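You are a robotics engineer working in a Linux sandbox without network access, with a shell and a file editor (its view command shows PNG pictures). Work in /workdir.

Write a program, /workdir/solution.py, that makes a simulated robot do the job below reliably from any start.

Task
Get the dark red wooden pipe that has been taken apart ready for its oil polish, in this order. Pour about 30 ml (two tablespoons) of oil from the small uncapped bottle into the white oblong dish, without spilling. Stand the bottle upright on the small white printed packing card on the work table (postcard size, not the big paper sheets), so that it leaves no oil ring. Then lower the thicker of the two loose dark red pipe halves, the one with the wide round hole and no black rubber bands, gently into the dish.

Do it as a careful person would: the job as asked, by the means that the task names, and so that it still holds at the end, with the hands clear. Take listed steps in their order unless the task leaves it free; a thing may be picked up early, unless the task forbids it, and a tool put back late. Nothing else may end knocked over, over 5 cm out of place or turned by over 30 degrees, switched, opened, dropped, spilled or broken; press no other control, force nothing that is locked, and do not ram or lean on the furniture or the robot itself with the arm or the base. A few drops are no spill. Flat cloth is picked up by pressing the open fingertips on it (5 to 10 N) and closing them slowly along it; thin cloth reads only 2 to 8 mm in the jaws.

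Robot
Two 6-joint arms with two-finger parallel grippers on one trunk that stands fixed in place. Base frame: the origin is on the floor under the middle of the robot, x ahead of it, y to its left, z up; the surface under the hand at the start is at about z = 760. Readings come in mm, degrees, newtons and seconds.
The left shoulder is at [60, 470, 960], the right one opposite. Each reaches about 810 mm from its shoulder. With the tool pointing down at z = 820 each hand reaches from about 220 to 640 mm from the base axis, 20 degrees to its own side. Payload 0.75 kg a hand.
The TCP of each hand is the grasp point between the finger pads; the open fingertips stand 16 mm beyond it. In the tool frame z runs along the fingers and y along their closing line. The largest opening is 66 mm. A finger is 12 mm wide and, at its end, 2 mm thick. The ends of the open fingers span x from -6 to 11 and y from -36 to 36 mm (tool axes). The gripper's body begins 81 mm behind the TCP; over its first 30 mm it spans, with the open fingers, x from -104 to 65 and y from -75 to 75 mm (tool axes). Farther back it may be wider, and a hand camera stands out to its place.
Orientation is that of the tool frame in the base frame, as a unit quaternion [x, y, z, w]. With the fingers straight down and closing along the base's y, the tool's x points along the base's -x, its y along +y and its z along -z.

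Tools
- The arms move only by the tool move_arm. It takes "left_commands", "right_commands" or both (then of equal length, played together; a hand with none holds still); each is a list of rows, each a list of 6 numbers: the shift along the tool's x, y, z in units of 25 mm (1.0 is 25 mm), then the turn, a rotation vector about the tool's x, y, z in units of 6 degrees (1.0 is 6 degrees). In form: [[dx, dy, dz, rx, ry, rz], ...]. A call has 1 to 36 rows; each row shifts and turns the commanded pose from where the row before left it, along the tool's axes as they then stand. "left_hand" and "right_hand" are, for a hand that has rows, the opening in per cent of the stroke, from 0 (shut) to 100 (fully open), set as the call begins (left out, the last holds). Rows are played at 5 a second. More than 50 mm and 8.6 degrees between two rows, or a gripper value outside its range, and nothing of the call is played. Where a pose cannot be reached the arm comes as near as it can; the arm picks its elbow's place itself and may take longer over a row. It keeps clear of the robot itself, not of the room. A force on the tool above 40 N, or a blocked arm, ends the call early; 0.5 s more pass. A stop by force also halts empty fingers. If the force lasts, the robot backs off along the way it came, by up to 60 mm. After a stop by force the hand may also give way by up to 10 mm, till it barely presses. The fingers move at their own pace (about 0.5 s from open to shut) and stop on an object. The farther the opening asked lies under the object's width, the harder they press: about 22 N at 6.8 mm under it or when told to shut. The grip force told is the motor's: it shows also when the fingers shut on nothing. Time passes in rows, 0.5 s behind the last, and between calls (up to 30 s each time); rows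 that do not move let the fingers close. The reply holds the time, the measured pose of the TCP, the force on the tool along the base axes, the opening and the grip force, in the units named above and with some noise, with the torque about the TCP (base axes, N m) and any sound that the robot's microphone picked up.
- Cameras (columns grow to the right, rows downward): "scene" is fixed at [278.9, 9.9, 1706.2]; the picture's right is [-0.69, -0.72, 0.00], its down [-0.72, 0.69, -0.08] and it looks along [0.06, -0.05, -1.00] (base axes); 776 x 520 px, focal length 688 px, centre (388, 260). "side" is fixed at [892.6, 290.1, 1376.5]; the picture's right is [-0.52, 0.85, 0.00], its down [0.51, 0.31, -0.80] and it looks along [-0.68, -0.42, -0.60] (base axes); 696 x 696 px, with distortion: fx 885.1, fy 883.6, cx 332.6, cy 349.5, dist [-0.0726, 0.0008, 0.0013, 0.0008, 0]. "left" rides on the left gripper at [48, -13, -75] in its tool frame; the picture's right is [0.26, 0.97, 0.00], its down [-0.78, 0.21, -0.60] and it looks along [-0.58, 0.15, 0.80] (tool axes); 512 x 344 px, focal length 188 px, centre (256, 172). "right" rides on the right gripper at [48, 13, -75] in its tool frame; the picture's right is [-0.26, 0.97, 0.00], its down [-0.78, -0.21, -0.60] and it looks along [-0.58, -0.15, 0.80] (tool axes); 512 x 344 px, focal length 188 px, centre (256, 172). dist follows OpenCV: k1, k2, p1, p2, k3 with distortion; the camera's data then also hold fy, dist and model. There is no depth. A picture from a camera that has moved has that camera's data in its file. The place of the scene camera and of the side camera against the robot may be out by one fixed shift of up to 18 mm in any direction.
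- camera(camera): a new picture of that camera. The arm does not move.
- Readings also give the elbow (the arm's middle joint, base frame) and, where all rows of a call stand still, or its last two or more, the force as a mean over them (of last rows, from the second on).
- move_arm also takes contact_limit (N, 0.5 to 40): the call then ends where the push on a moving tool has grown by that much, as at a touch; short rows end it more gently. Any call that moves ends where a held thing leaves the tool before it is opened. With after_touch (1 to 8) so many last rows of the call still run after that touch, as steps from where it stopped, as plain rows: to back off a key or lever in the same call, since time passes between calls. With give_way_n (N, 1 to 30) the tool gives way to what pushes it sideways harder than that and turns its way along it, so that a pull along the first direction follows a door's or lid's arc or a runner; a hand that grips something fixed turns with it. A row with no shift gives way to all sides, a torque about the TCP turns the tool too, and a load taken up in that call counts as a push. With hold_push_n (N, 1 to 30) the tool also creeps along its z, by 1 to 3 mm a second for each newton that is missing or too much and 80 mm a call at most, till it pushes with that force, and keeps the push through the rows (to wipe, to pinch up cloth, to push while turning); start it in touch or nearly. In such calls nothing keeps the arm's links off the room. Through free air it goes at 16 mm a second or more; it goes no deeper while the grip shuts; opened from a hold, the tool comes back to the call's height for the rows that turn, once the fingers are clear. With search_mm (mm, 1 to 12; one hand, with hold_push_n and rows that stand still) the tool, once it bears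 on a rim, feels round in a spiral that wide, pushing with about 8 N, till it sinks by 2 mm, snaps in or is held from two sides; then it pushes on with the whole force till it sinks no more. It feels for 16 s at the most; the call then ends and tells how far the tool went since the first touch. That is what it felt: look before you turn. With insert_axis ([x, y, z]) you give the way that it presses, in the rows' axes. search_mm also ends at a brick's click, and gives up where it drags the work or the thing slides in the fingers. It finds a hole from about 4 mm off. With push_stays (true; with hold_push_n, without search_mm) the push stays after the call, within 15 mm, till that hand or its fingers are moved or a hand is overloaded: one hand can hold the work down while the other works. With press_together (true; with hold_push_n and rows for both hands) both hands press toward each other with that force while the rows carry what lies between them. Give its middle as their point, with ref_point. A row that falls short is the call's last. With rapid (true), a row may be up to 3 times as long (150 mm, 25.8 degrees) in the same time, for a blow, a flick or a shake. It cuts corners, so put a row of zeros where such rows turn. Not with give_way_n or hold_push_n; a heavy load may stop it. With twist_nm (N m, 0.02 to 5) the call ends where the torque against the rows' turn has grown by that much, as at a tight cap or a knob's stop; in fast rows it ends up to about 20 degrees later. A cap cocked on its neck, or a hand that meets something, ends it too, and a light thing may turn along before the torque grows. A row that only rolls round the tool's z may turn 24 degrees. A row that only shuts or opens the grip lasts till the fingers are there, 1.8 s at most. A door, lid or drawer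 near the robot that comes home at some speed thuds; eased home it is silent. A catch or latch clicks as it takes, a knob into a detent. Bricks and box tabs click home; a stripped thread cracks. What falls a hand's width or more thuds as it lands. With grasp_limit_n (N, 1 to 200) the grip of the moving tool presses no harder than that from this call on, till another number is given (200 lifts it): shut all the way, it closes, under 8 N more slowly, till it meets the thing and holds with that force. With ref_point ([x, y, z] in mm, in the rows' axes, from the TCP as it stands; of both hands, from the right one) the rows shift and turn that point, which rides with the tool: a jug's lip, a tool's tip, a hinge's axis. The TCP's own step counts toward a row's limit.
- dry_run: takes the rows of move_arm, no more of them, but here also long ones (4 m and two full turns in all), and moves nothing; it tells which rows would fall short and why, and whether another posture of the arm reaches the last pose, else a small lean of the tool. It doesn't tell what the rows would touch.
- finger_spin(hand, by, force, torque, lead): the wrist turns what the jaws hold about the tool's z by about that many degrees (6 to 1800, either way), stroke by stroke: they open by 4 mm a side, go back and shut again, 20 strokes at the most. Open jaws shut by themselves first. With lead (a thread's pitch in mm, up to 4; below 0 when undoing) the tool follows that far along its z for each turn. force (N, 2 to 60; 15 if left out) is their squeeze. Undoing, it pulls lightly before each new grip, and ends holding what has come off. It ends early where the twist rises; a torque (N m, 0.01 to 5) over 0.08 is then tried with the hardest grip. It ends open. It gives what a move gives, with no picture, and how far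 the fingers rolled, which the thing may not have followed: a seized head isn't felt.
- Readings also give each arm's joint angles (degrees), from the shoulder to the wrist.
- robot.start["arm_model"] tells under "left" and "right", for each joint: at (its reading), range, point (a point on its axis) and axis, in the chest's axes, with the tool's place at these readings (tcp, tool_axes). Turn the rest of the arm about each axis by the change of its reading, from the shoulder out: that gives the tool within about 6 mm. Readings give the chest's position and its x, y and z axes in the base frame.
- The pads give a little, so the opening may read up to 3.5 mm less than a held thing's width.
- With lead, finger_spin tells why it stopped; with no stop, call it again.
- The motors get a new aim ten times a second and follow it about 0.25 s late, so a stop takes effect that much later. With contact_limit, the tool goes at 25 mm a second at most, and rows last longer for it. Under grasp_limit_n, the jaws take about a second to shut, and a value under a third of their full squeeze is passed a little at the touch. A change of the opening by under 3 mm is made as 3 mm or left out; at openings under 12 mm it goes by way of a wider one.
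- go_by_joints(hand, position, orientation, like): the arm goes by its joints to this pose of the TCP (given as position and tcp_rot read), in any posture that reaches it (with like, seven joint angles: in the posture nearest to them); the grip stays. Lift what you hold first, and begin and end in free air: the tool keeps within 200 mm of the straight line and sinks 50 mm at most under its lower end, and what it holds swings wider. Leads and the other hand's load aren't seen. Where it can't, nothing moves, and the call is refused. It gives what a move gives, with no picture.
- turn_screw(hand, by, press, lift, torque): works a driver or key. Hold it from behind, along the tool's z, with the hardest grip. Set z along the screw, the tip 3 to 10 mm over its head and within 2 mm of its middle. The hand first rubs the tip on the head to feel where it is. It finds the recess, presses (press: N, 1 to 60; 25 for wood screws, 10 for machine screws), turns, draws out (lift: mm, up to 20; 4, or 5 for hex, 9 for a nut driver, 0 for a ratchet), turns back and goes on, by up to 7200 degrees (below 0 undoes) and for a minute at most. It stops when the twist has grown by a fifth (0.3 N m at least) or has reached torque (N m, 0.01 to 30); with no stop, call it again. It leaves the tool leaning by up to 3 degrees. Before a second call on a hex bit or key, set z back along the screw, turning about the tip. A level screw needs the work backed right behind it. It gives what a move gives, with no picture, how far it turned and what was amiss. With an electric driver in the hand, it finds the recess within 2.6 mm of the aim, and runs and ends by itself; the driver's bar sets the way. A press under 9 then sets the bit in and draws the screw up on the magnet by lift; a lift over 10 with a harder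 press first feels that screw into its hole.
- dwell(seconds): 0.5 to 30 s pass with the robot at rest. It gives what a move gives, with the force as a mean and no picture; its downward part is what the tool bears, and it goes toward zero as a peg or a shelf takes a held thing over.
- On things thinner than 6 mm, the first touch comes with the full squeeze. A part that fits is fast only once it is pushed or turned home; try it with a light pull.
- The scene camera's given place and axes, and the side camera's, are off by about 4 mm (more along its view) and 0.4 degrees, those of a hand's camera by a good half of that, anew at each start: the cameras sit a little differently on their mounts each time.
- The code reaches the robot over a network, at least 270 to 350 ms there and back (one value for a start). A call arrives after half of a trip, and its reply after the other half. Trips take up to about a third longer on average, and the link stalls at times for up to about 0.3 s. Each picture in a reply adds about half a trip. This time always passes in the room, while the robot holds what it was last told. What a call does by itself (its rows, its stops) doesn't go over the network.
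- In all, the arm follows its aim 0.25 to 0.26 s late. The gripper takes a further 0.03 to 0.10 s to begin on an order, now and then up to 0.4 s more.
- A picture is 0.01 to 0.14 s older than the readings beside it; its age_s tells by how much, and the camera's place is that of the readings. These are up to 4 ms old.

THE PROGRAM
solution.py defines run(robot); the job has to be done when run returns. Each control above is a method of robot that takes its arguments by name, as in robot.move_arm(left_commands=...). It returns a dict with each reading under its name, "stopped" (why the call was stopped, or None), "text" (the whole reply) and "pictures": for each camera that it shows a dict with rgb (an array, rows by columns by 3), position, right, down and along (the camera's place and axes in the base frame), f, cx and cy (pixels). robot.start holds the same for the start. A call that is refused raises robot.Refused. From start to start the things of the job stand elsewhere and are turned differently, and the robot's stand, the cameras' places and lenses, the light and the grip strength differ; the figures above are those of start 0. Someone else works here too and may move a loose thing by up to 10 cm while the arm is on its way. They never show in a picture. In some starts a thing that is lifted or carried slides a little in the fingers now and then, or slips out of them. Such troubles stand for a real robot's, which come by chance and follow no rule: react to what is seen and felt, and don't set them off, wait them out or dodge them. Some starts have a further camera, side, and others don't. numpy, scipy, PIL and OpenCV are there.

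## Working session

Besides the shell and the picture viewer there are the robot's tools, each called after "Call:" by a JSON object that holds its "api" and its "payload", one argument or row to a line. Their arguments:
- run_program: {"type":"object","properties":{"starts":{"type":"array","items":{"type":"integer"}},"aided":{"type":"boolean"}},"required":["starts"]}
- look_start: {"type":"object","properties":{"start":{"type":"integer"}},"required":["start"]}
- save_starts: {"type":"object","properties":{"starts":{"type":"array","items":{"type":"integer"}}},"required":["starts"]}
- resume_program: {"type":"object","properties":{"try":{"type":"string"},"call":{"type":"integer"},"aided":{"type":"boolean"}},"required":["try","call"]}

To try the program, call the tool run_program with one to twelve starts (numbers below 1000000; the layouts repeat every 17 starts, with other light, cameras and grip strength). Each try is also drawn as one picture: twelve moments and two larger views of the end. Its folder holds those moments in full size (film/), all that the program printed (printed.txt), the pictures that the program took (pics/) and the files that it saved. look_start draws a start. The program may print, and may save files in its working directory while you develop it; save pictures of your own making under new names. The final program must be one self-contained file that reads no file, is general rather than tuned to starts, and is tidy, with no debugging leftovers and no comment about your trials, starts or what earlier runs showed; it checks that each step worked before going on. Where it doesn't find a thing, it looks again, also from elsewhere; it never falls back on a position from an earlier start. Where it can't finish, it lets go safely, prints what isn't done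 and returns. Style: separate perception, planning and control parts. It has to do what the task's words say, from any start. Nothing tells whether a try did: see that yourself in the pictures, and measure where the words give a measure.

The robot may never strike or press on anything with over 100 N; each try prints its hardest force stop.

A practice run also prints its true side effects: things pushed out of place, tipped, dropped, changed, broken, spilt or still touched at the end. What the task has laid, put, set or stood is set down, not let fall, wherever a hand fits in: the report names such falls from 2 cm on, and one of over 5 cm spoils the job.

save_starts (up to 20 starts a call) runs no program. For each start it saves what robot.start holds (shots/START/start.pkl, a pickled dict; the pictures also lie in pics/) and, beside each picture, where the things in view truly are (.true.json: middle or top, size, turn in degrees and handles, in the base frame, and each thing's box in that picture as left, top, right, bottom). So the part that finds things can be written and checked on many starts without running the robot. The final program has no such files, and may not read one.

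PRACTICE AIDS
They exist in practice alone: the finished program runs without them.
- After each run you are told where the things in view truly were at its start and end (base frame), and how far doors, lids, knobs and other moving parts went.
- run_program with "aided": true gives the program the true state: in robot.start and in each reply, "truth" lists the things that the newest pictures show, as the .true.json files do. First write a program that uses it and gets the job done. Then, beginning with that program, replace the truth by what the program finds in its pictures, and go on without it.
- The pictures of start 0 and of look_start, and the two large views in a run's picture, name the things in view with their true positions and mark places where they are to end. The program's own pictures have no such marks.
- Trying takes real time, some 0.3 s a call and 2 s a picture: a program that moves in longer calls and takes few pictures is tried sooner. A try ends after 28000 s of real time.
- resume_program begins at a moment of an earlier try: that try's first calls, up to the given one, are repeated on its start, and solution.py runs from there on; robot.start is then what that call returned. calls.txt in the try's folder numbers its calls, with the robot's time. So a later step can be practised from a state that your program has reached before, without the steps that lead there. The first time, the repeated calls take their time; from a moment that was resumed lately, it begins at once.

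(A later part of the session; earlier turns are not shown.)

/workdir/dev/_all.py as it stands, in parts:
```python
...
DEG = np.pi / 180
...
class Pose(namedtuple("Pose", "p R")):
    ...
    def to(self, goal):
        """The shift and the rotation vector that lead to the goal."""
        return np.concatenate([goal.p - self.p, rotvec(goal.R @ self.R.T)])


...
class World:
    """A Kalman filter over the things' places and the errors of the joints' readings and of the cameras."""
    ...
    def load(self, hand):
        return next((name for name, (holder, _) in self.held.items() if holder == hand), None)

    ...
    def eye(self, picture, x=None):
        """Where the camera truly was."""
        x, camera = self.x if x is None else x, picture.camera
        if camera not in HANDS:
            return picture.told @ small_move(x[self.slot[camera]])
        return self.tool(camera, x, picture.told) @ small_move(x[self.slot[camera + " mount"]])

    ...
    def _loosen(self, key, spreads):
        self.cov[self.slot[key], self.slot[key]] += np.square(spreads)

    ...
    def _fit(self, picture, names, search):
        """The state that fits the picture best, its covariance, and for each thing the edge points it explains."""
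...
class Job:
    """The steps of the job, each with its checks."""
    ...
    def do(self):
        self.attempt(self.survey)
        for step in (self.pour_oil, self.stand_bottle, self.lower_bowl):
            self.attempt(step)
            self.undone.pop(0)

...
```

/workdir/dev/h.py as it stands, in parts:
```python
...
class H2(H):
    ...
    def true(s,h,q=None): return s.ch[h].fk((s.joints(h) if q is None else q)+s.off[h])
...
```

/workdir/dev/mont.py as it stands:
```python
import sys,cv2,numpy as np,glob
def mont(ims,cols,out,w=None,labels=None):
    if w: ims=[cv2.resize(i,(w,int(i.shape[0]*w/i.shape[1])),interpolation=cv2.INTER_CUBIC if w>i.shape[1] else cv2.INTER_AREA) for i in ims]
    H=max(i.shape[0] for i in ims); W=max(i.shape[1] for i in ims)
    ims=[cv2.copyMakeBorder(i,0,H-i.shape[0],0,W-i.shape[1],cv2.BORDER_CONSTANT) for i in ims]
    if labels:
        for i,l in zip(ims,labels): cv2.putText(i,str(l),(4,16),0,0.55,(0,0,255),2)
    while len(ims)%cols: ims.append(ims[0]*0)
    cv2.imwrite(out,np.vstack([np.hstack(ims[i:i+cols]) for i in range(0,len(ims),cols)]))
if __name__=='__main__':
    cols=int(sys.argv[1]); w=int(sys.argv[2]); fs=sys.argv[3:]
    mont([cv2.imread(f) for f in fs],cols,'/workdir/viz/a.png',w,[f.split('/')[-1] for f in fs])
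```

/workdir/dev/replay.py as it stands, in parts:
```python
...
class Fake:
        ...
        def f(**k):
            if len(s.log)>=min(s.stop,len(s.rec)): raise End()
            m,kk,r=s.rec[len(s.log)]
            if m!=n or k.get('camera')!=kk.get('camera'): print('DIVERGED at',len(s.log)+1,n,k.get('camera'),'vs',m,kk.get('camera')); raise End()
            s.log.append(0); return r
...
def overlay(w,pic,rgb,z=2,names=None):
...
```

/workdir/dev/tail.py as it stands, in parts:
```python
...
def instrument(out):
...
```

```bash
cd /workdir && cat src/d_control.py; cat dev/tail.py dev/replay.py dev/lib.py
```

```text
# ======================================================================================
# Control
# ======================================================================================

WIDTHS = {"bottle": 2 * BOTTLE_RADIUS, "bowl": 2 * BOWL_HALF[1]}
BRISK, CAREFUL, SLOW = 32.0, 14.0, 4.0     # mm a row
ATTEMPTS = 5


class Arms:
    """Plays paths as rows, and makes up for the joints' errors, sag and friction."""

    def __init__(self, robot, world):
        self.robot, self.world, self.chains = robot, world, world.chains
        self.command = {hand: self.chains[hand].read(world.reading) for hand in HANDS}

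    def _rows(self, hand, commands, pace):
        chain, rows, q = self.chains[hand], [], self.command[hand]
        for goal in commands:
            span = chain.pose(q).to(chain.pose(goal))
            turning = max(np.linalg.norm(span[3:]), np.abs(goal - q).max()) / DEG
            count = int(max(np.linalg.norm(span[:3]), 5 * turning) / pace) + 1
            poses = [chain.pose(between) for between in np.linspace(q, goal, count + 1)]
            for before, after in zip(poses, poses[1:]):
                step = before.inverse() @ after
                rows.append([*map(float, step.p / 25), *map(float, rotvec(step.R) / (6 * DEG))])
            q = goal
        return rows

    def _call(self, hand, rows, **options):
        reply = self.world.reading = self.robot.move_arm(**{hand + "_commands": rows}, **options)
        if reply["stopped"] or "out of reach" in reply["text"]:
            self.command[hand] = self.chains[hand].read(reply)
        load = self.world.load(hand)
        if load and not self.holds(hand, load):
            self.world.forget(load)
            raise Setback(f"the {load} slipped out of the fingers")
        if reply["stopped"]:
            raise Setback(f"the {hand} arm was stopped: {reply['stopped']}")

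    def _play(self, hand, commands, pace):
        rows = self._rows(hand, commands, pace) + [[0.0] * 6]
        self.command[hand] = commands[-1]
        for first in range(0, len(rows), 36):
            self._call(hand, rows[first:first + 36])

    def follow(self, hand, way, pace):
        """Goes through these true joint angles."""
        self._play(hand, [q - self.world.joint_errors(hand) for q in way], pace)

    def nudge(self, hand, tool, pace=CAREFUL):
        """Moves the command on by what the tool lacks of this nearby pose."""
        step = self.chains[hand].step(self.world.joints(hand), self.world.tool(hand).to(tool), 30.0)
        self._play(hand, [self.command[hand] + step], pace)

    def settle(self, hand, tool, within):
        for _ in range(5):
            error = self.world.tool(hand).to(tool)
            if np.linalg.norm(error[:3]) < within and np.linalg.norm(error[3:]) < within * DEG:
                return
            self.nudge(hand, tool)

    def grip(self, hand, opening):
        self._call(hand, [[0.0] * 6] * 5, **{hand + "_hand": 100 * opening / FULL_OPENING})

    def holds(self, hand, name):
        return -7 < self.world.opening(hand) - WIDTHS[name] < 5

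    def wait(self, seconds):
        self.world.reading = self.robot.dwell(seconds=float(seconds))


class Job:
    """The steps of the job, each with its checks."""

    def __init__(self, robot):
        self.robot = robot
        self.world = World(robot.start, {hand: Chain(robot.start, hand) for hand in HANDS})
        self.planner = Planner(self.world)
        self.arms = Arms(robot, self.world)
        self.pictures = {camera: Picture(camera, robot.start["pictures"][camera]) for camera in HANDS + ("scene",)}
        self.floor = None
        self.dish_yaw = None
        self.taken_from = {}
        self.source = None         # where the oil lands, in the dish's frame
        self.oil = 0.0
        self.pouring_tilt = FIRST_TILT
        self.undone = ["pour the oil", "stand the bottle on the card", "lower the pipe bowl into the dish"]

    # ---- moving

    def pace(self, hand):
        return CAREFUL if self.world.load(hand) else BRISK

    def go(self, hand, tool):
        self.arms.follow(hand, self.planner.route(hand, self.planner.reach(hand, tool)), self.pace(hand))

    def glide(self, hand, tool, pace=CAREFUL):
        """Moves the tool along a straight line."""
        now = self.world.tool(hand)
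        span = now.to(tool)
        shares = np.linspace(0, 1, int(np.linalg.norm(span[:3]) / 35) + 2)[1:]
        self.arms.follow(hand, [self.planner.reach(hand, Pose(now.p + s * span[:3], turn(s * span[3:]) @ now.R))
                                for s in shares], pace)

    def back_off(self, hand):
        """Draws an empty hand straight back from whatever is between its fingers."""
        tool = self.world.tool(hand)
        for distance in (STANDOFF, STANDOFF / 2):
            if tool.p[2] < self.world.table + 140 and self.world.chains[hand].solve(backed_off(tool, distance)) is not None:
                return self.glide(hand, backed_off(tool, distance))

    def rest(self, hand):
        goal = self.planner.rest(hand)
        if np.linalg.norm(self.world.tool(hand).p - goal.p) > 50:
            if not self.world.load(hand):
                self.back_off(hand)
            self.go(hand, goal)

    # ---- looking

    def picture(self, camera):
        self.pictures[camera] = Picture(camera, self.robot.camera(camera=camera)["pictures"][camera])
        return self.pictures[camera]

    def look(self, camera):
        """Takes a picture, follows the load in it, and gives the verdicts on the things that stand about."""
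        picture, load = self.picture(camera), camera in HANDS and self.world.load(camera)
        if load:
            self.world.follow(picture, load)
        return self.world.observe(picture, list(self.world.floors))

    def still_there(self, name, cameras):
        """Whether a camera confirms the thing's place."""
        return any(self.look(camera)[name] for camera in cameras)

    def viewpoints(self):
        """Pictures to search: from above, then with the arms out of the way, then from the free hands."""
        yield self.picture("scene")
        for hand in sorted(HANDS, key=lambda hand: bool(self.world.load(hand))):
            if np.linalg.norm(self.world.tool(hand).p - self.planner.rest(hand).p) > 50:
                self.rest(hand)
                yield self.picture("scene")
        for hand in HANDS:
            if not self.world.load(hand):
                for tool in self.planner.search_views(hand):
                    self.go(hand, tool)
                    yield self.picture(hand)
                self.rest(hand)

    def locate(self, name):
        """Finds a thing whose place is unknown or has changed."""
        self.world.forget(name)
        if not any(self.world.discover(picture, name, self.dish_yaw) for picture in self.viewpoints()):
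            raise Failure(f"the {name} is nowhere to be seen standing on the table")
        if name == "dish":
            self.dish_yaw = bearing(self.world.pose(name).R[:, 0])

    def refresh(self):
        """Checks all things from above, and finds those that are missing or were moved."""
        picture = self.picture("scene")
        verdicts = self.world.observe(picture, list(self.world.floors))
        for name in SHAPES:
            if name not in self.world.held and verdicts.get(name, False) is False:
                self.locate(name)

    def survey(self):
        """Finds the things, and learns each arm's errors from views of them."""
        for hand in HANDS:
            self.rest(hand)
        self.refresh()
        for hand in HANDS:
            near = min(HULLS, key=lambda name: np.linalg.norm(self.world.pose(name).p - self.world.chains[hand].shoulder))
            target, good = np.mean([self.world.pose(name).p for name in ("dish", "card", near, near)], 0), 0
            for tool in self.planner.views(hand, target):
                self.go(hand, tool)
                good += sum(map(bool, self.look(hand).values())) >= 2
                if good == 2:
                    break
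            self.rest(hand)
            if not good:
                raise Setback(f"the {hand} hand's camera does not show the things where they should be")
        self.refresh()
        self.floor = DishFloor(self.world, self.pictures["scene"])
        self.floor.note_dry(self.pictures["scene"])

    # ---- taking and setting down

    def pick(self, name, grip):
        world, hand = self.world, grip.hand
        self.rest(HANDS[1 - HANDS.index(hand)])
        if abs(world.opening(hand) - FULL_OPENING) > 3:
            self.arms.grip(hand, FULL_OPENING)
        self.go(hand, backed_off(world.pose(name) @ grip.tool, STANDOFF))
        for distance in (STANDOFF / 2, 12, None):
            if not self.still_there(name, (hand, "scene")):
                world.forget(name)
                raise Setback(f"the {name} is no longer where it was")
            if distance:
                self.glide(hand, backed_off(world.pose(name) @ grip.tool, distance))
            if distance == STANDOFF / 2 and grip.opening < FULL_OPENING:
                self.arms.grip(hand, grip.opening)
        self.arms.settle(hand, world.pose(name) @ grip.tool, 2.0)
        self.taken_from[name] = world.pose(name)
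        self.arms.grip(hand, 0)
        if not self.arms.holds(hand, name):
            self.arms.grip(hand, FULL_OPENING)
            world.forget(name)
            raise Setback(f"the fingers did not close on the {name}")
        world.take(name, hand)
        self.look(hand)
        lifted = world.tool(hand).shifted(CARRY_HEIGHT * UP)
        self.glide(hand, lifted)
        self.arms.settle(hand, lifted, 6.0)
        self.look(hand)

    def set_down(self, name, place):
        """Lowers the held thing in short steps till it bears on what is under it, and lets go."""
        world, hand = self.world, self.world.held[name][0]
        self.arms.nudge(hand, self.planner.holding(name, place, 18))
        self.look(hand)
        stalls = 0
        while True:
            height = world.pose(name).p[2] - place.p[2]
            if stalls >= (2 if height < 5 else 5):
                break
            if height < -15:
                raise Setback(f"the {name} finds nothing to stand on")
            self.arms.nudge(hand, self.planner.holding(name, place, height - np.clip(height - 7, 2.5, 8)), SLOW)
            stalls = stalls + 1 if height - (world.pose(name).p[2] - place.p[2]) < 0.8 else 0
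        if height > 12:
            self.glide(hand, self.planner.holding(name, place, CARRY_HEIGHT))
            raise Setback(f"something is in the way of the {name}")
        world.release(name, place.p[2] - world.table)
        self.arms.grip(hand, FULL_OPENING if name == "bottle" else BOWL_OPENING)
        self.rest(hand)

    # ---- the steps

    def take_bottle(self):
        if "bottle" not in self.world.held:
            self.refresh()
            self.pick("bottle", self.planner.bottle_grip())
        return self.world.held["bottle"][0]

    def gauge(self, cameras):
        """The least and the most oil that the dish may hold; a Setback if the dish is gone."""
        verdicts = [self.look(camera)["dish"] for camera in cameras]
        if False in verdicts and True not in verdicts:
            self.world.forget("dish")
            raise Setback("the dish is no longer where it was")
        return self.floor.oil([self.pictures[camera] for camera in cameras], self.source)

    def dose(self, hand, pour, cameras):
        """Tilts the bottle step by step for a thin stream, till the puddle is about to be large enough."""
        tilt, flow, time = self.pouring_tilt, 0.0, self.world.reading["t"]
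        at_start = self.oil
        while True:
            self.arms.nudge(hand, self.planner.pouring(pour, tilt))
            period, time = self.world.reading["t"] - time, self.world.reading["t"]
            least, most = self.gauge(cameras)
            likely = self.oil + (1.3 * flow + 2.0) * period * (self.oil > 0.5)
            oil = max(self.oil, np.clip(likely, least, most))
            flow, self.oil = (oil - self.oil) / period, oil
            lacking = OIL_WANTED - oil - 1.2 * flow
            if lacking < 0.5 + flow * period:
                if lacking > 0.5 * flow and flow > 0.2:
                    self.arms.wait(np.clip(lacking / flow, 0.5, period))
                break
            if oil < at_start + 0.7:
                self.pouring_tilt = tilt
                tilt += (3.0 if at_start < 0.5 else 1.5) * DEG
            else:
                tilt += np.clip(0.7 + 0.8 * (min(1.6, lacking / 7) - flow), 0, 1.5) * DEG
            if tilt > LAST_TILT:
                break
        self.pouring_tilt = tilt - 3 * DEG

    def pour_oil(self):
        world, planner, hand = self.world, self.planner, self.take_bottle()
        watcher = HANDS[1 - HANDS.index(hand)]
        pour = planner.pour(self.floor, self.pictures["scene"], self.source if self.oil else None)
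        self.source, cameras = pour.spot, ["scene"]
        view = planner.watch(watcher, self.floor, pour, self.pictures["scene"], self.pictures[watcher])
        if view is not None:
            self.go(watcher, view)
            cameras.append(watcher)
            self.look(watcher)
            if not self.oil:
                self.floor.note_dry(self.pictures[watcher])
        aside = planner.holding("bottle", planner.bottle_place(), CARRY_HEIGHT)
        for _ in range(ATTEMPTS):
            self.go(hand, planner.pouring(pour, CARRY_TILT))
            try:
                self.look(hand)
                self.gauge(cameras)
                self.arms.follow(hand, [planner.reach(hand, planner.pouring(pour, tilt))
                                        for tilt in np.linspace(CARRY_TILT, min(self.pouring_tilt, 75 * DEG), 4)[1:]], CAREFUL)
                self.arms.settle(hand, planner.pouring(pour, min(self.pouring_tilt, 75 * DEG)), 4.0)
                self.dose(hand, pour, cameras)
            finally:
                if "bottle" in world.held:
                    self.arms.follow(hand, [planner.reach(hand, planner.pouring(pour._replace(height=pour.height + 10), tilt))
                                            for tilt in (FIRST_TILT, CARRY_TILT)], 2 * CAREFUL)
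                    self.arms.wait(2)
                    self.go(hand, aside)
            self.oil = np.mean(self.gauge(cameras))
            if self.oil > OIL_WANTED - 3:
                self.rest(watcher)
                print(f"The dish holds about {self.oil:.0f} ml of oil.")
                return
        raise Failure(f"the bottle gave only about {self.oil:.0f} ml")

    def stand_bottle(self):
        world, hand = self.world, self.take_bottle()
        self.look(hand)
        self.go(hand, self.planner.holding("bottle", self.planner.bottle_place(), CARRY_HEIGHT))
        if not self.still_there("card", (hand, "scene")):
            world.forget("card")
            raise Setback("the card is no longer where it was")
        self.set_down("bottle", self.planner.bottle_place())
        self.refresh()
        if (np.abs(world.pose("card").inverse().apply(world.pose("bottle").p)[:2]) > np.subtract(CARD_HALF, BOTTLE_RADIUS)).any():
            raise Setback("the bottle does not stand wholly on the card")

    def lower_bowl(self):
        world = self.world
        if "bowl" not in world.held:
            self.refresh()
            self.pick("bowl", self.planner.bowl_grip(self.floor))
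        hand = world.held["bowl"][0]
        choice = self.planner.bowl_place(Grip(hand, world.in_hand("bowl").inverse(), BOWL_OPENING), self.floor)
        if choice is None:
            raise Failure("there is no room for the pipe bowl in the dish")
        self.go(hand, self.planner.holding("bowl", world.pose("dish") @ choice[1], CARRY_HEIGHT))
        if not self.still_there("dish", (hand, "scene")):
            world.forget("dish")
            raise Setback("the dish is no longer where it was")
        self.set_down("bowl", world.pose("dish") @ choice[1])
        self.refresh()
        if (np.abs(world.pose("dish").inverse().apply(world.pose("bowl").p)[:2]) > DISH_FLOOR_HALF).any():
            raise Setback("the pipe bowl is not in the dish")

    def attempt(self, step):
        for remaining in reversed(range(ATTEMPTS)):
            try:
                return step()
            except Setback as setback:
                if not remaining:
                    raise
                print(f"Trying again, as {setback}.")
                self.recover()

    def recover(self):
        """Clears the empty hands away and brings the picture of the table up to date."""
        for hand in HANDS:
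            if not self.world.load(hand):
                if self.world.opening(hand) < BOWL_OPENING - 5:
                    self.arms.grip(hand, BOWL_OPENING)
                self.rest(hand)
        self.refresh()

    def do(self):
        self.attempt(self.survey)
        for step in (self.pour_oil, self.stand_bottle, self.lower_bowl):
            self.attempt(step)
            self.undone.pop(0)

    def leave_safely(self):
        """Puts back what a hand still holds, and clears the hands away."""
        for name, (hand, _) in list(self.world.held.items()):
            self.go(hand, self.planner.holding(name, self.taken_from[name], CARRY_HEIGHT))
            self.set_down(name, self.taken_from[name])
        for hand in HANDS:
            self.rest(hand)


def run(robot):
    job = Job(robot)
    try:
        job.do()
        print("The job is done.")
    except (Failure, robot.Refused) as failure:
        print(f"Stopped, as {failure}. Not done: {'; '.join(job.undone)}.")
        try:
            job.leave_safely()
        except (Failure, robot.Refused) as trouble:
            print(f"The hands could not be cleared away, as {trouble}.")


# ---- dev recorder
import pickle as _pk, time as _tm, traceback as _tb, sys as _sys
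_run=run
class _Rec:
    def __init__(s,robot): s.r=robot; s.start=robot.start; s.Refused=robot.Refused; s.log=[]
    def __getattr__(s,n):
        def f(**k):
            r=getattr(s.r,n)(**k); s.log.append((n,k,dict(r))); return r
        return f
def instrument(out):
    np.set_printoptions(precision=1,suppress=True,linewidth=200)
    def wrap(cls,name,fmt):
        old=getattr(cls,name)
        def new(s,*a,**k):
            t0=_tm.process_time(); r=old(s,*a,**k); txt=fmt(s,r,*a,**k)
            if txt: print(f'{name}: {txt}'+(f' [{_tm.process_time()-t0:.1f}s]' if _tm.process_time()-t0>1.5 else ''),file=out,flush=True)
            return r
        setattr(cls,name,new)
    def err(w,h,T):
        e=w.tool(h).to(T); return f"{h[0]} t={w.reading['t']} p={w.tool(h).p-[0,0,760]} lack={e[:3]} {np.linalg.norm(e[3:])/DEG:.1f}d q={np.degrees(w.joints(h)).round()} F={w.reading[h+'_contact_force']} w={w.opening(h)}"
    wrap(Arms,'follow',lambda s,r,h,way,p:f'{len(way)} '+err(s.world,h,s.chains[h].pose(way[-1])))
    wrap(Arms,'nudge',lambda s,r,h,T,*a:err(s.world,h,T)+(f" tilt={np.degrees(np.arccos(s.world.pose('bottle').R[2,2])):.1f}" if s.world.load(h)=='bottle' else ''))
    wrap(Arms,'grip',lambda s,r,h,o:f"{h} {o} w={s.world.opening(h)} g={s.world.reading[h+'_grip_force']}")
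    def obs(s,r,p,names,**k):
        if all(n in s.held for n in names): return ''
        return f"#{getattr(p,'n','')} {p.camera} "+' '.join(n+{True:'+',False:'X',None:'.'}[v]+(str(s.pose(n).p[:2]) if v else '') for n,v in r.items())+(f' off={np.degrees(s.joint_errors(p.camera))}' if p.camera in HANDS else '')+f' z={s.table:.1f}'
    wrap(World,'observe',obs)
    wrap(World,'follow',lambda s,r,p,n:f"#{getattr(p,'n','')} {n} {r} slide={s.x[s.slot[n+' in hand']][:3]} {np.degrees(s.x[s.slot[n+' in hand']][3:])}")
    wrap(World,'discover',lambda s,r,p,n,*a:f'{n} {p.camera} {r}')
    wrap(DishFloor,'oil',lambda s,r,*a:f'{r} dry={ {k:round(float(v),2) for k,v in s.dry.items()} }')
    wrap(Planner,'pour',lambda s,r,*a:f'{r.spot} side {r.side} pitch {r.pitch/DEG:.0f} h {r.height}')
    wrap(Planner,'watch',lambda s,r,*a:f'{r and r.p}')
    wrap(Planner,'bottle_grip',lambda s,r:f'{r.hand} pitch {np.degrees(np.arcsin(-r.tool.R[2,2])):.0f} gap {s.approach_gap("bottle",r):.0f}')
    wrap(Planner,'bowl_grip',lambda s,r,f:f'{r.hand} z {r.tool.R[:,2]*10} gap {s.approach_gap("bowl",r):.0f}')
    old=Job.picture
    def picture(s,c):
        p=old(s,c); p.n=len(s.robot.log); return p
    Job.picture=picture
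def run(robot):
    r=_Rec(robot); out=open('dbg.txt','w'); instrument(out)
    try: _run(r)
    except Exception: _tb.print_exc(file=out); print(_tb.format_exc()[-600:])
    finally:
        _pk.dump((dict(robot.start),r.log),open('log.pkl','wb')); out.close()
"""replay a recorded run; draws the fit of the pictures whose call numbers are given"""
from lib import *
import lib
exec(open('/workdir/dev/tail.py').read().split('def run(robot)')[0])
class End(BaseException): pass
class Fake:
    class Refused(Exception): pass
    def __init__(s,run,stop=1e9):
        s.start,s.rec=pickle.load(open(glob.glob(f'/workdir/runs/{run}*/log.pkl')[0],'rb')); s.log=[]; s.stop=stop
    def __getattr__(s,n):
        def f(**k):
            if len(s.log)>=min(s.stop,len(s.rec)): raise End()
            m,kk,r=s.rec[len(s.log)]
            if m!=n or k.get('camera')!=kk.get('camera'): print('DIVERGED at',len(s.log)+1,n,k.get('camera'),'vs',m,kk.get('camera')); raise End()
            s.log.append(0); return r
        return f
def overlay(w,pic,rgb,z=2,names=None):
    im=cv2.resize(np.ascontiguousarray(rgb[:,:,::-1]),None,fx=z,fy=z,interpolation=cv2.INTER_CUBIC); eye=w.eye(pic)
    for n in names or SHAPES:
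        if not w.knows(n): continue
        pose=w.pose(n); hid=pic.shadow(eye,w.screens(pic.camera,n))
        for e in SHAPES[n](pose.inverse().apply(eye.p)):
            e=e._replace(points=pose.apply(e.points),along=e.along@pose.R.T,outward=e.outward@pose.R.T); px=pic.project(eye,e.points)
            nr,sc,s,pl=pic.edge_peaks(eye,e,3); ok=((s>.25)&(np.abs(pl)<1.3*np.maximum(1,.7*sc)[:,None])).any(1)
            for u,g,h in zip(px,ok,pic.sample(hid,px)):
                if h==h: cv2.circle(im,tuple(np.rint((u+.5)*z*8-4).astype(int)),9,(255,120,0) if h>.5 else (0,200,0) if g else (0,0,255),-1,cv2.LINE_AA,3)
    return im
def records(run): return pickle.load(open(glob.glob(f'/workdir/runs/{run}*/log.pkl')[0],'rb'))
if __name__=='__main__':
    want=list(map(int,sys.argv[2:])); f=Fake(sys.argv[1],max(want)); ims={}
    instrument(open('/tmp/replay.txt','w')); old=World.observe
    def observe(s,p,names,**k):
        r=old(s,p,names,**k)
        if getattr(p,'n',0) in want: ims[p.n]=overlay(s,p,f.rec[p.n-1][2]['pictures'][p.camera]['rgb'])
        return r
    World.observe=observe
    try: Job(f).do()
    except End: pass
    mont(list(ims.values()),2,'/workdir/viz/a.png',900,list(ims))
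import sys,pickle,time,json,glob,os
sys.path.insert(0,'/workdir/dev')
exec(compile(''.join(open(f).read() for f in sorted(glob.glob('/workdir/src/[a-d]_*.py'))),'/workdir/dev/_all.py','exec'))
open('/workdir/dev/_all.py','w').write(''.join(open(f).read() for f in sorted(glob.glob('/workdir/src/[a-d]_*.py'))))
from mont import mont
np.set_printoptions(precision=1,suppress=True,linewidth=170)
NAMES={'dish':'oblong dish','card':'packing card','bowl':'padauk pipe bowl','bottle':'bottle of mineral oil'}
def shot(s):
    d=pickle.load(open(f'/workdir/shots/{s}/start.pkl','rb')); T={}
    for c in d['pictures']:
        for t in json.load(open(f'/workdir/shots/{s}/pics/000_{c}.true.json'))['things']: T.setdefault(t['name'],t)
    return d,{n:T.get(k) for n,k in NAMES.items()}
```

View /workdir/viz/a.png

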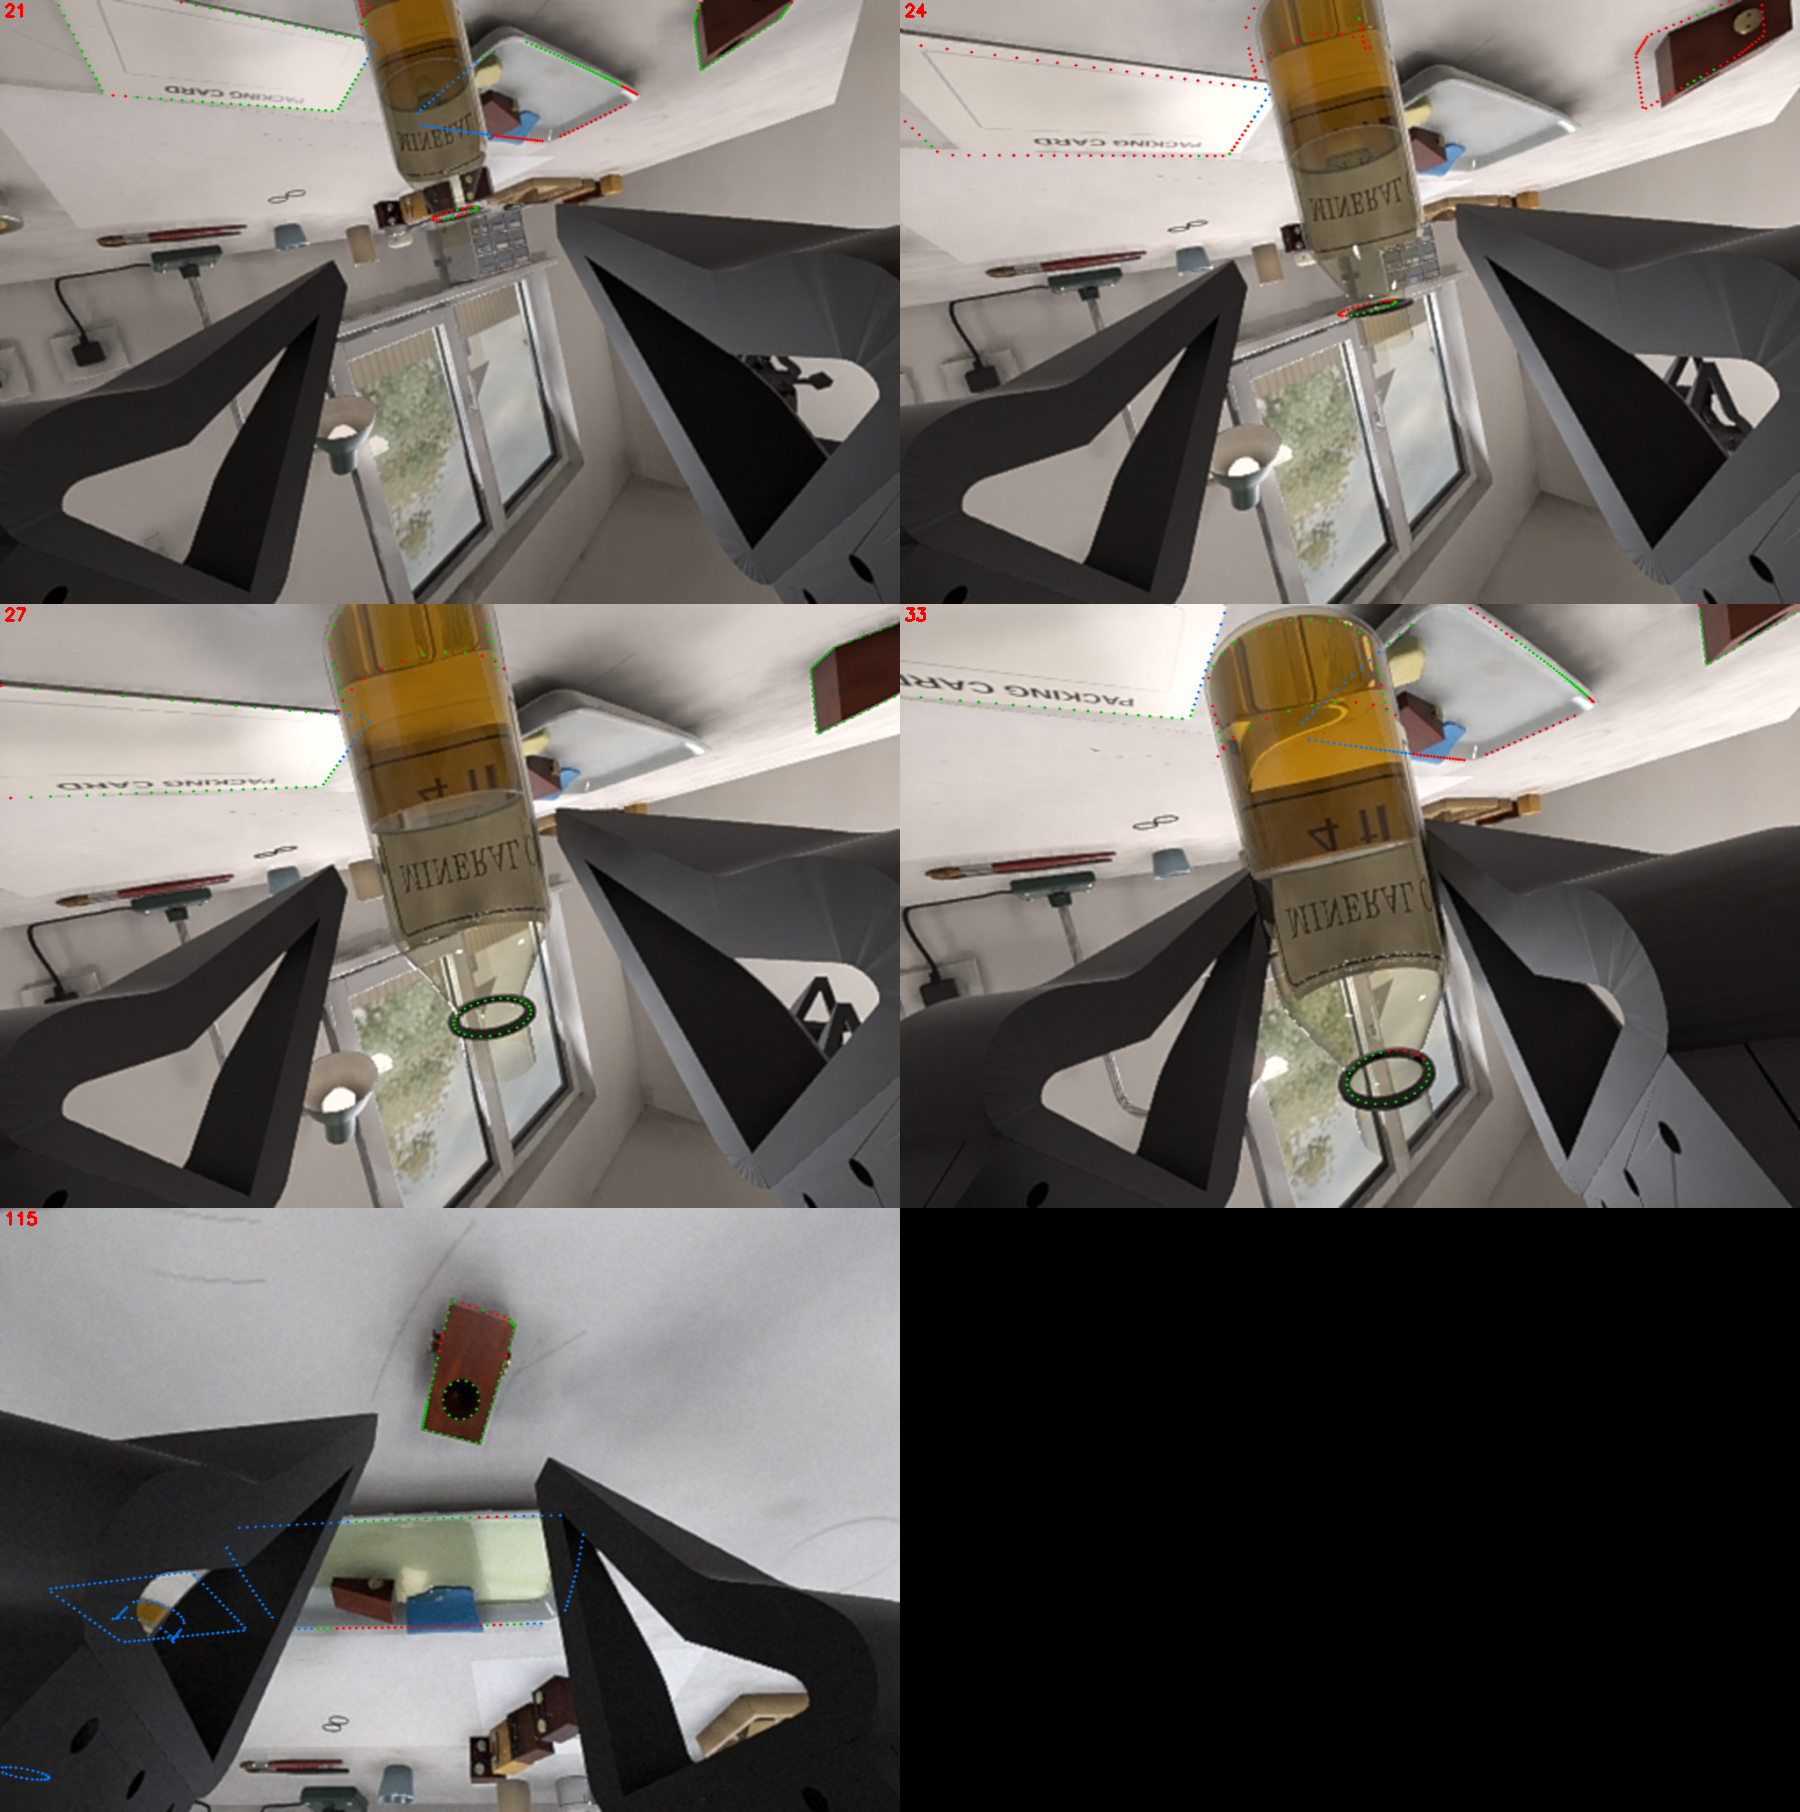

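```bash
cd /workdir && cut -c1-230 runs/008_start2/dbg.txt | sed -n 1,60p; python3 - <<'E'
import json
for t in json.load(open('/workdir/shots/2/pics/000_scene.true.json'))['things']:
    if any(k in t['name'] for k in ('bowl','bottle','dish','card')): print(t)
E
```

```text
follow: 1 l t=3.1 p=[341.6 399.3 296.5] lack=[-1.6  0.2  3.5] 1.1d q=[ 14. -12. 104.   1.  89.  -0.] F=[14.4, -4.5, 7.0] w=66.0
follow: 1 r t=6.3 p=[ 342.8 -397.6  297.2] lack=[-2.8 -1.9  2.8] 0.9d q=[ 14. -12. 104.   1.  89.  -0.] F=[13.8, 4.3, 4.8] w=66.0
observe: #4 scene bottle+[384.6 -71.4] z=760.0
discover: bottle scene True
observe: #5 scene bowl+[293.6 146.8] z=760.4
discover: bowl scene True
observe: #6 scene dish+[424.9 101.8] z=760.5
discover: dish scene True
observe: #7 scene card+[ 467.9 -117.9] z=760.5
discover: card scene True
follow: 1 l t=15.6 p=[342.6 112.4 226.1] lack=[ 2.7 -2.4 -2.3] 0.4d q=[ 52.  16.  82.   0.  76. -30.] F=[-10.9, 15.1, -5.1] w=66.0
observe: #9 left bottle+[396.8 -58.8] bowl+[304.1 157.5] dish+[437.3 113.3] card+[ 480.2 -109.1] off=[ 0.9  0.2  0.3 -2.3 -0.3  2.2] z=760.8
follow: 1 l t=19.7 p=[279.1 163.7 182.6] lack=[-1.   0.8  4.8] 0.7d q=[ 54.  -8. 127.  -0.  31.  30.] F=[10.0, -12.0, -0.1] w=66.0
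observe: #11 left bottle+[395.9 -60. ] bowl+[302.8 156.5] dish+[436.3 112.4] card+[ 479.3 -110.1] off=[ 0.9  0.1 -0.1 -2.5  0.4  2.1] z=761.2
follow: 1 l t=23.6 p=[340.9 398.2 293.2] lack=[-0.9  1.3  8.1] 1.5d q=[ 14. -12. 105.   1.  89.  -0.] F=[0.5, -1.7, -9.2] w=66.0
follow: 1 r t=27.2 p=[388.8 -50.8 228.4] lack=[ 1.6  2.9 -4. ] 0.1d q=[52. 34. 54.  0. 87. 30.] F=[-15.5, -21.5, -7.1] w=66.0
observe: #14 right bottle+[400.1 -61.7] bowl+[306.2 154.5] dish+[439.6 110.8] card+[ 483.5 -111.5] off=[ 1.8 -0.2  0.7 -3.5 -3.3  3.8] z=762.0
follow: 1 r t=31.3 p=[ 345.2 -132.5  177.3] lack=[ 0.  -2.5  7.4] 1.0d q=[ 50.   4. 114.  -0.  33. -29.] F=[11.6, 13.4, -0.4] w=66.0
observe: #16 right bottle+[401.3 -60.6] bowl. dish. card+[ 484.9 -110.5] off=[ 1.9  0.4 -0.2 -3.9 -2.9  3.8] z=761.5
follow: 1 r t=35.5 p=[ 340.1 -399.   293.8] lack=[-0.1 -0.5  7.7] 1.3d q=[ 14. -12. 105.   1.  89.  -1.] F=[1.5, 1.4, -9.2] w=66.0
observe: #18 scene bottle+[401.2 -60.5] bowl+[307.3 155.5] dish+[440.7 111.9] card+[ 484.6 -110.3] z=761.5
observe: #19 scene bottle+[401.  -60.4] bowl+[307.1 155.6] dish+[440.5 111.9] card+[ 484.4 -110.2] z=761.5
bottle_grip: right pitch 30 gap 30
follow: 1 r t=42.1 p=[ 349.6 -122.5  137.4] lack=[-2.3 -2.5 -9.4] 1.2d q=[ 50.  10. 136.  -0. -28.   0.] F=[4.1, 0.5, 7.6] w=66.0
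observe: #21 right bottleX bowl+[307.4 156. ] dishX card+[ 484.9 -109.7] off=[ 1.8  0.4 -0.6 -3.8 -2.7  3.7] z=761.5
observe: #22 scene bottle+[401.4 -60. ] bowl+[307.2 156. ] dish+[440.7 112.3] card+[ 484.7 -109.7] z=761.5
follow: 2 r t=46.1 p=[375.2 -92.5  97.3] lack=[ 0.1  1.3 -4.2] 0.6d q=[ 50.  22. 128.  -0. -30.   0.] F=[-7.8, -9.7, 6.6] w=66.0
observe: #24 right bottleX bowlX dish. card. off=[ 1.8  0.4 -0.6 -3.8 -2.7  3.7] z=761.5
observe: #25 scene bottle+[401.3 -60. ] bowl+[307.1 156. ] dish+[440.6 112.3] card+[ 484.6 -109.7] z=761.5
follow: 2 r t=49.8 p=[396.6 -65.5  71.1] lack=[-0.3 -0.4 -4.7] 0.6d q=[ 50.  30. 120.   1. -30.  -0.] F=[-7.7, -9.8, 7.8] w=66.0
observe: #27 right bottle+[402.  -60.6] bowl+[307.2 155.2] dish. card. off=[ 1.3  0.5 -0.8 -3.  -2.6  2.6] z=761.6
nudge: r t=52.0 p=[403.8 -60.3  58.2] lack=[-0.2  1.6 -0. ] 0.6d q=[ 50.  33. 117.   1. -30.  -1.] F=[-8.2, -8.9, 8.1] w=66.0
grip: right 0 w=43.9 g=24.4
follow: #30 bottle True slide=[-0.2  0.9  0.1] [ 0.1 -0.2 -0.8]
observe: #30 right bowl+[307.1 155. ] dish. card. off=[ 1.3  0.5 -0.7 -3.  -2.6  2.6] z=761.7
follow: 2 r t=57.1 p=[402.9 -59.2  96.4] lack=[ 0.1  0.  12.1] 1.3d q=[ 50.  26. 117.  -0. -22.  -0.] F=[10.0, 11.1, -12.2] w=43.9
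nudge: r t=58.4 p=[403.5 -60.2 107.2] lack=[-0.6  1.1  1.2] 0.5d q=[ 50.  25. 118.   1. -22.  -1.] F=[11.5, 12.4, -10.2] w=43.9 tilt=0.5
follow: #33 bottle True slide=[-0.1  1.  -0.1] [ 0.1 -0.3 -0.8]
observe: #33 right bowl+[307.2 155. ] dishX card. off=[ 1.3  0.4 -0.7 -3.  -2.6  2.6] z=761.7
pour: [11.  8.  4.] side 1 pitch 18 h 97
watch: [246.2 286.2 923.5]
follow: 1 l t=65.2 p=[249.  284.4 163.5] lack=[-2.8  1.8  0.1] 0.1d q=[ 44. -34. 164.   1.   1.  -2.] F=[10.4, -10.1, -0.5] w=66.0
observe: #35 left bowl+[305.8 154.9] dish+[439.6 111.8] card. off=[ 0.6  0.7 -1.  -2.3  0.8  2.2] z=761.8
follow: 1 r t=70.9 p=[406.7 154.6 111.9] lack=[-1.2  1.6 -2.1] 0.3d q=[61. 51. 69.  1. -6. 43.] F=[-12.8, -21.1, 2.7] w=43.9
follow: #37 bottle True slide=[-0.   0.8 -0.2] [ 0.1 -0.4 -0.8]
observe: #37 right bowl. dish. card. off=[ 1.4  0.4 -0.6 -3.  -2.6  2.6] z=761.8
observe: #38 scene bowl. dish+[439.5 111.7] card+[ 484.5 -109.9] z=761.8
observe: #39 left bowl+[305.2 154.4] dish+[438.9 111.5] card. off=[ 0.7  0.7 -1.  -2.3  0.8  2.3] z=761.8
oil: [0. 0.] dry={'scene': -0.04, 'left': -0.03}
follow: 3 r t=76.9 p=[397.7 171.6  93.5] lack=[-1.   1.6  0.3] 0.7d q=[ 62.  56.  66.   0. -14.  75.] F=[-10.6, -20.7, 6.5] w=43.9
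nudge: r t=78.2 p=[397.7 173.6  94.6] lack=[-1.1 -0.4 -0.8] 0.2d q=[ 62.  57.  66.   1. -14.  74.] F=[-10.5, -20.2, 6.7] w=43.9 tilt=67.9
observe: #42 scene bowl. dish+[438.8 111.4] card+[ 484.  -110.1] z=761.8
observe: #43 left bowl+[304.9 154. ] dish+[438.6 111.1] card. off=[ 0.7  0.8 -1.1 -2.4  0.9  2.4] z=761.7
oil: [0. 0.] dry={'scene': -0.04, 'left': -0.03}
nudge: r t=81.2 p=[396.  174.9  92.8] lack=[ 0.2 -0.7 -1.4] 0.3d q=[ 62.  57.  65.  -1. -15.  79.] F=[-11.7, -18.7, 5.7] w=43.9 tilt=71.2
observe: #45 scene bowl. dish+[438.6 111.1] card+[ 483.8 -110.5] z=761.7
observe: #46 left bowl+[304.6 153.6] dish+[438.4 110.8] card. off=[ 0.8  0.9 -1.2 -2.4  1.   2.5] z=761.7
oil: [0. 0.] dry={'scene': -0.04, 'left': -0.03}
nudge: r t=84.2 p=[396.4 175.1  88.2] lack=[-0.5  0.   0.7] 0.2d q=[ 62.  57.  65.   1. -15.  81.] F=[-12.1, -22.5, 5.7] w=43.9 tilt=73.9
observe: #48 scene bowl. dish+[438.3 110.7] card+[ 483.7 -110.8] z=761.6
{'name': 'bottle of mineral oil', 'centre': [396.0, -61.0, 821.0], 'size': [46.0, 46.0, 123.0], 'yaw': 159.0, 'tilt': 0, 'foot_top_z': [760.0, 883.0], 'box': [291, 341, 334, 392]}
{'name': 'oblong dish', 'centre': [435.0, 110.0, 768.0], 'size': [224.0, 110.0, 17.0], 'yaw': -90.0, 'tilt': 0, 'foot_top_z': [760.0, 777.0], 'box': [351, 368, 540, 478]}
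{'name': 'packing card', 'centre': [479.0, -111.0, 761.0], 'size': [127.0, 76.0, 2.0], 'yaw': -84.0, 'tilt': 0, 'foot_top_z': [760.0, 761.0], 'box': [210, 402, 318, 467]}
{'name': 'padauk pipe bowl', 'centre': [303.0, 154.0, 777.0], 'size': [45.0, 34.0, 35.0], 'yaw': 161.0, 'tilt': 0, 'foot_top_z': [760.0, 795.0], 'box': [473, 303, 508, 346]}
{'name': 'bloodwood pipe bowl', 'centre': [629.0, 237.0, 778.0], 'size': [45.0, 34.0, 35.0], 'yaw': -27.0, 'tilt': 0, 'foot_top_z': [761.0, 796.0]}
```

```bash
cd /workdir/dev && cat > t9.py <<'E'
from replay import *
import copy
want=[14,16,21,24,27,30,33]; f=Fake('008',max(want)); ims={}
instrument(open('/tmp/replay.txt','w')); old=World.observe
def observe(s,p,names,**k):
    if getattr(p,'n',0) in want and not all(n in s.held for n in names):
        w=copy.deepcopy(s); w._loosen(p.camera,np.array([.6,.6,.6,1,1,1])*DEG); before=w.eye(p)
        x,cov,hits=w._fit(p,[n for n in names],True)
        d=before.to(w.eye(p,x))
        print(p.n,'age',f.rec[p.n-1][2]['pictures'][p.camera].get('age_s'),'dcam',d[:3],np.degrees(d[3:]),'dq',np.degrees(x-w.x)[w.slot[p.camera]],{n:{k:(len(v),round(float(np.mean(v)),2)) for k,v in h.items()} for n,h in hits.items()})
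        print('   ',f.rec[p.n-1][2]['right_joint angles'],f.rec[p.n-2][2]['right_joint angles'],f.rec[p.n][2]['right_joint angles'])
        w.x=x; ims[p.n]=overlay(w,p,f.rec[p.n-1][2]['pictures'][p.camera]['rgb'])
    return old(s,p,names,**k)
World.observe=observe
try: Job(f).do()
except End: pass
mont([ims[k] for k in (16,21,24,27)],2,'/workdir/viz/a.png',800,[16,21,24,27])
E
python3 t9.py
```

```text
14 age 0.081 dcam [-5.6 13.3 -5.5] [ 0.4 -4.3 -2.1] dq [ 1.9 -0.1  0.6 -3.5 -3.3  4. ] {'bottle': {'ring': (28, 1.0)}, 'bowl': {'outline': (23, 0.91)}, 'dish': {0: (11, 0.09), 1: (38, 1.0), 2: (15, 1.0), 3: (12, 1.0)}, 'card': {0: (9, 1.0), 1: (15, 1.0), 2: (14, 1.0), 3: (25, 1.0)}}Traceback (most recent call last):
  File "/workdir/dev/t9.py", line 15, in <module>
    try: Job(f).do()
         ~~~~~~~~~^^
  File "/workdir/dev/_all.py", line 1427, in do
    self.attempt(self.survey)
    ~~~~~~~~~~~~^^^^^^^^^^^^^
  File "/workdir/dev/_all.py", line 1410, in attempt
    return step()
  File "/workdir/dev/_all.py", line 1240, in survey
    good += sum(map(bool, self.look(hand).values())) >= 2
                          ~~~~~~~~~^^^^^^
  File "/workdir/dev/_all.py", line 1194, in look
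    return self.world.observe(picture, list(self.world.floors))
           ~~~~~~~~~~~~~~~~~~^^^^^^^^^^^^^^^^^^^^^^^^^^^^^^^^^^
  File "/workdir/dev/t9.py", line 11, in observe
    print('   ',f.rec[p.n-1][2]['right_joint angles'],f.rec[p.n-2][2]['right_joint angles'],f.rec[p.n][2]['right_joint angles'])
                ~~~~~~~~~~~~~~~^^^^^^^^^^^^^^^^^^^^^^
KeyError: 'right_joint angles'
```

```bash
cd /workdir/dev && sed -i "/right_joint angles/d" t9.py && python3 t9.py
```

```text
14 age 0.081 dcam [-5.6 13.3 -5.5] [ 0.4 -4.3 -2.1] dq [ 1.9 -0.1  0.6 -3.5 -3.3  4. ] {'bottle': {'ring': (28, 1.0)}, 'bowl': {'outline': (23, 0.91)}, 'dish': {0: (11, 0.09), 1: (38, 1.0), 2: (15, 1.0), 3: (12, 1.0)}, 'card': {0: (9, 1.0), 1: (15, 1.0), 2: (14, 1.0), 3: (25, 1.0)}}
16 age 0.067 dcam [1.8 1.7 2.3] [-0.3 -0.   0.4] dq [ 0.1  0.2 -0.8 -0.2  0.8 -0.2] {'bottle': {'ring': (28, 0.96)}, 'bowl': {}, 'dish': {0: (15, 0.0), 1: (38, 0.63), 3: (16, 0.38)}, 'card': {0: (12, 1.0), 1: (21, 1.0), 2: (10, 1.0), 3: (25, 0.96)}}
21 age 0.066 dcam [1.8 2.3 0.9] [-0.1 -0.2  0. ] dq [-0.   0.1 -0.5  0.2  0.5 -0.3] {'bottle': {'ring': (28, 0.46), 'oil': (9, 0.22)}, 'bowl': {'outline': (43, 0.91)}, 'dish': {0: (15, 0.0), 1: (38, 0.89), 2: (2, 1.0), 3: (19, 0.0)}, 'card': {0: (10, 1.0), 1: (15, 0.93), 2: (12, 1.0), 3: (25, 0.92)}}
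24 age 0.098 dcam [ 3.5 -2.2 -0.2] [-0.5 -0.3 -0.9] dq [-0.3 -0.  -0.1  1.5  0.2 -1.5] {'bottle': {'ring': (28, 0.46), 'oil': (27, 0.48)}, 'bowl': {'outline': (55, 0.91)}, 'dish': {}, 'card': {0: (9, 1.0), 1: (21, 1.0), 2: (9, 0.89), 3: (25, 0.84)}}
27 age 0.066 dcam [ 4.4 -1.4 -1.1] [-0.4 -0.4 -0.7] dq [-0.4  0.3 -0.3  1.1  0.1 -1.3] {'bottle': {'ring': (28, 1.0), 'oil': (27, 0.7)}, 'bowl': {'outline': (35, 1.0)}, 'dish': {}, 'card': {0: (6, 1.0), 1: (14, 1.0), 3: (23, 0.96)}}
30 age 0.085 dcam [-0.1 -1.8  0.7] [-0.1  0.1 -0.1] dq [-0.1 -0.3  0.3 -0.1  0.1  0. ] {'bowl': {'outline': (41, 0.95)}, 'dish': {}, 'card': {}}
33 age 0.077 dcam [-0.6 -0.6  0.4] [ 0.  -0.1 -0.2] dq [ 0.1 -0.2  0.2  0.8 -0.1 -0.6] {'bowl': {'outline': (21, 0.95)}, 'dish': {0: (15, 0.0), 1: (38, 0.84), 2: (2, 1.0), 3: (17, 0.0)}, 'card': {0: (2, 1.0), 3: (20, 1.0)}}
```

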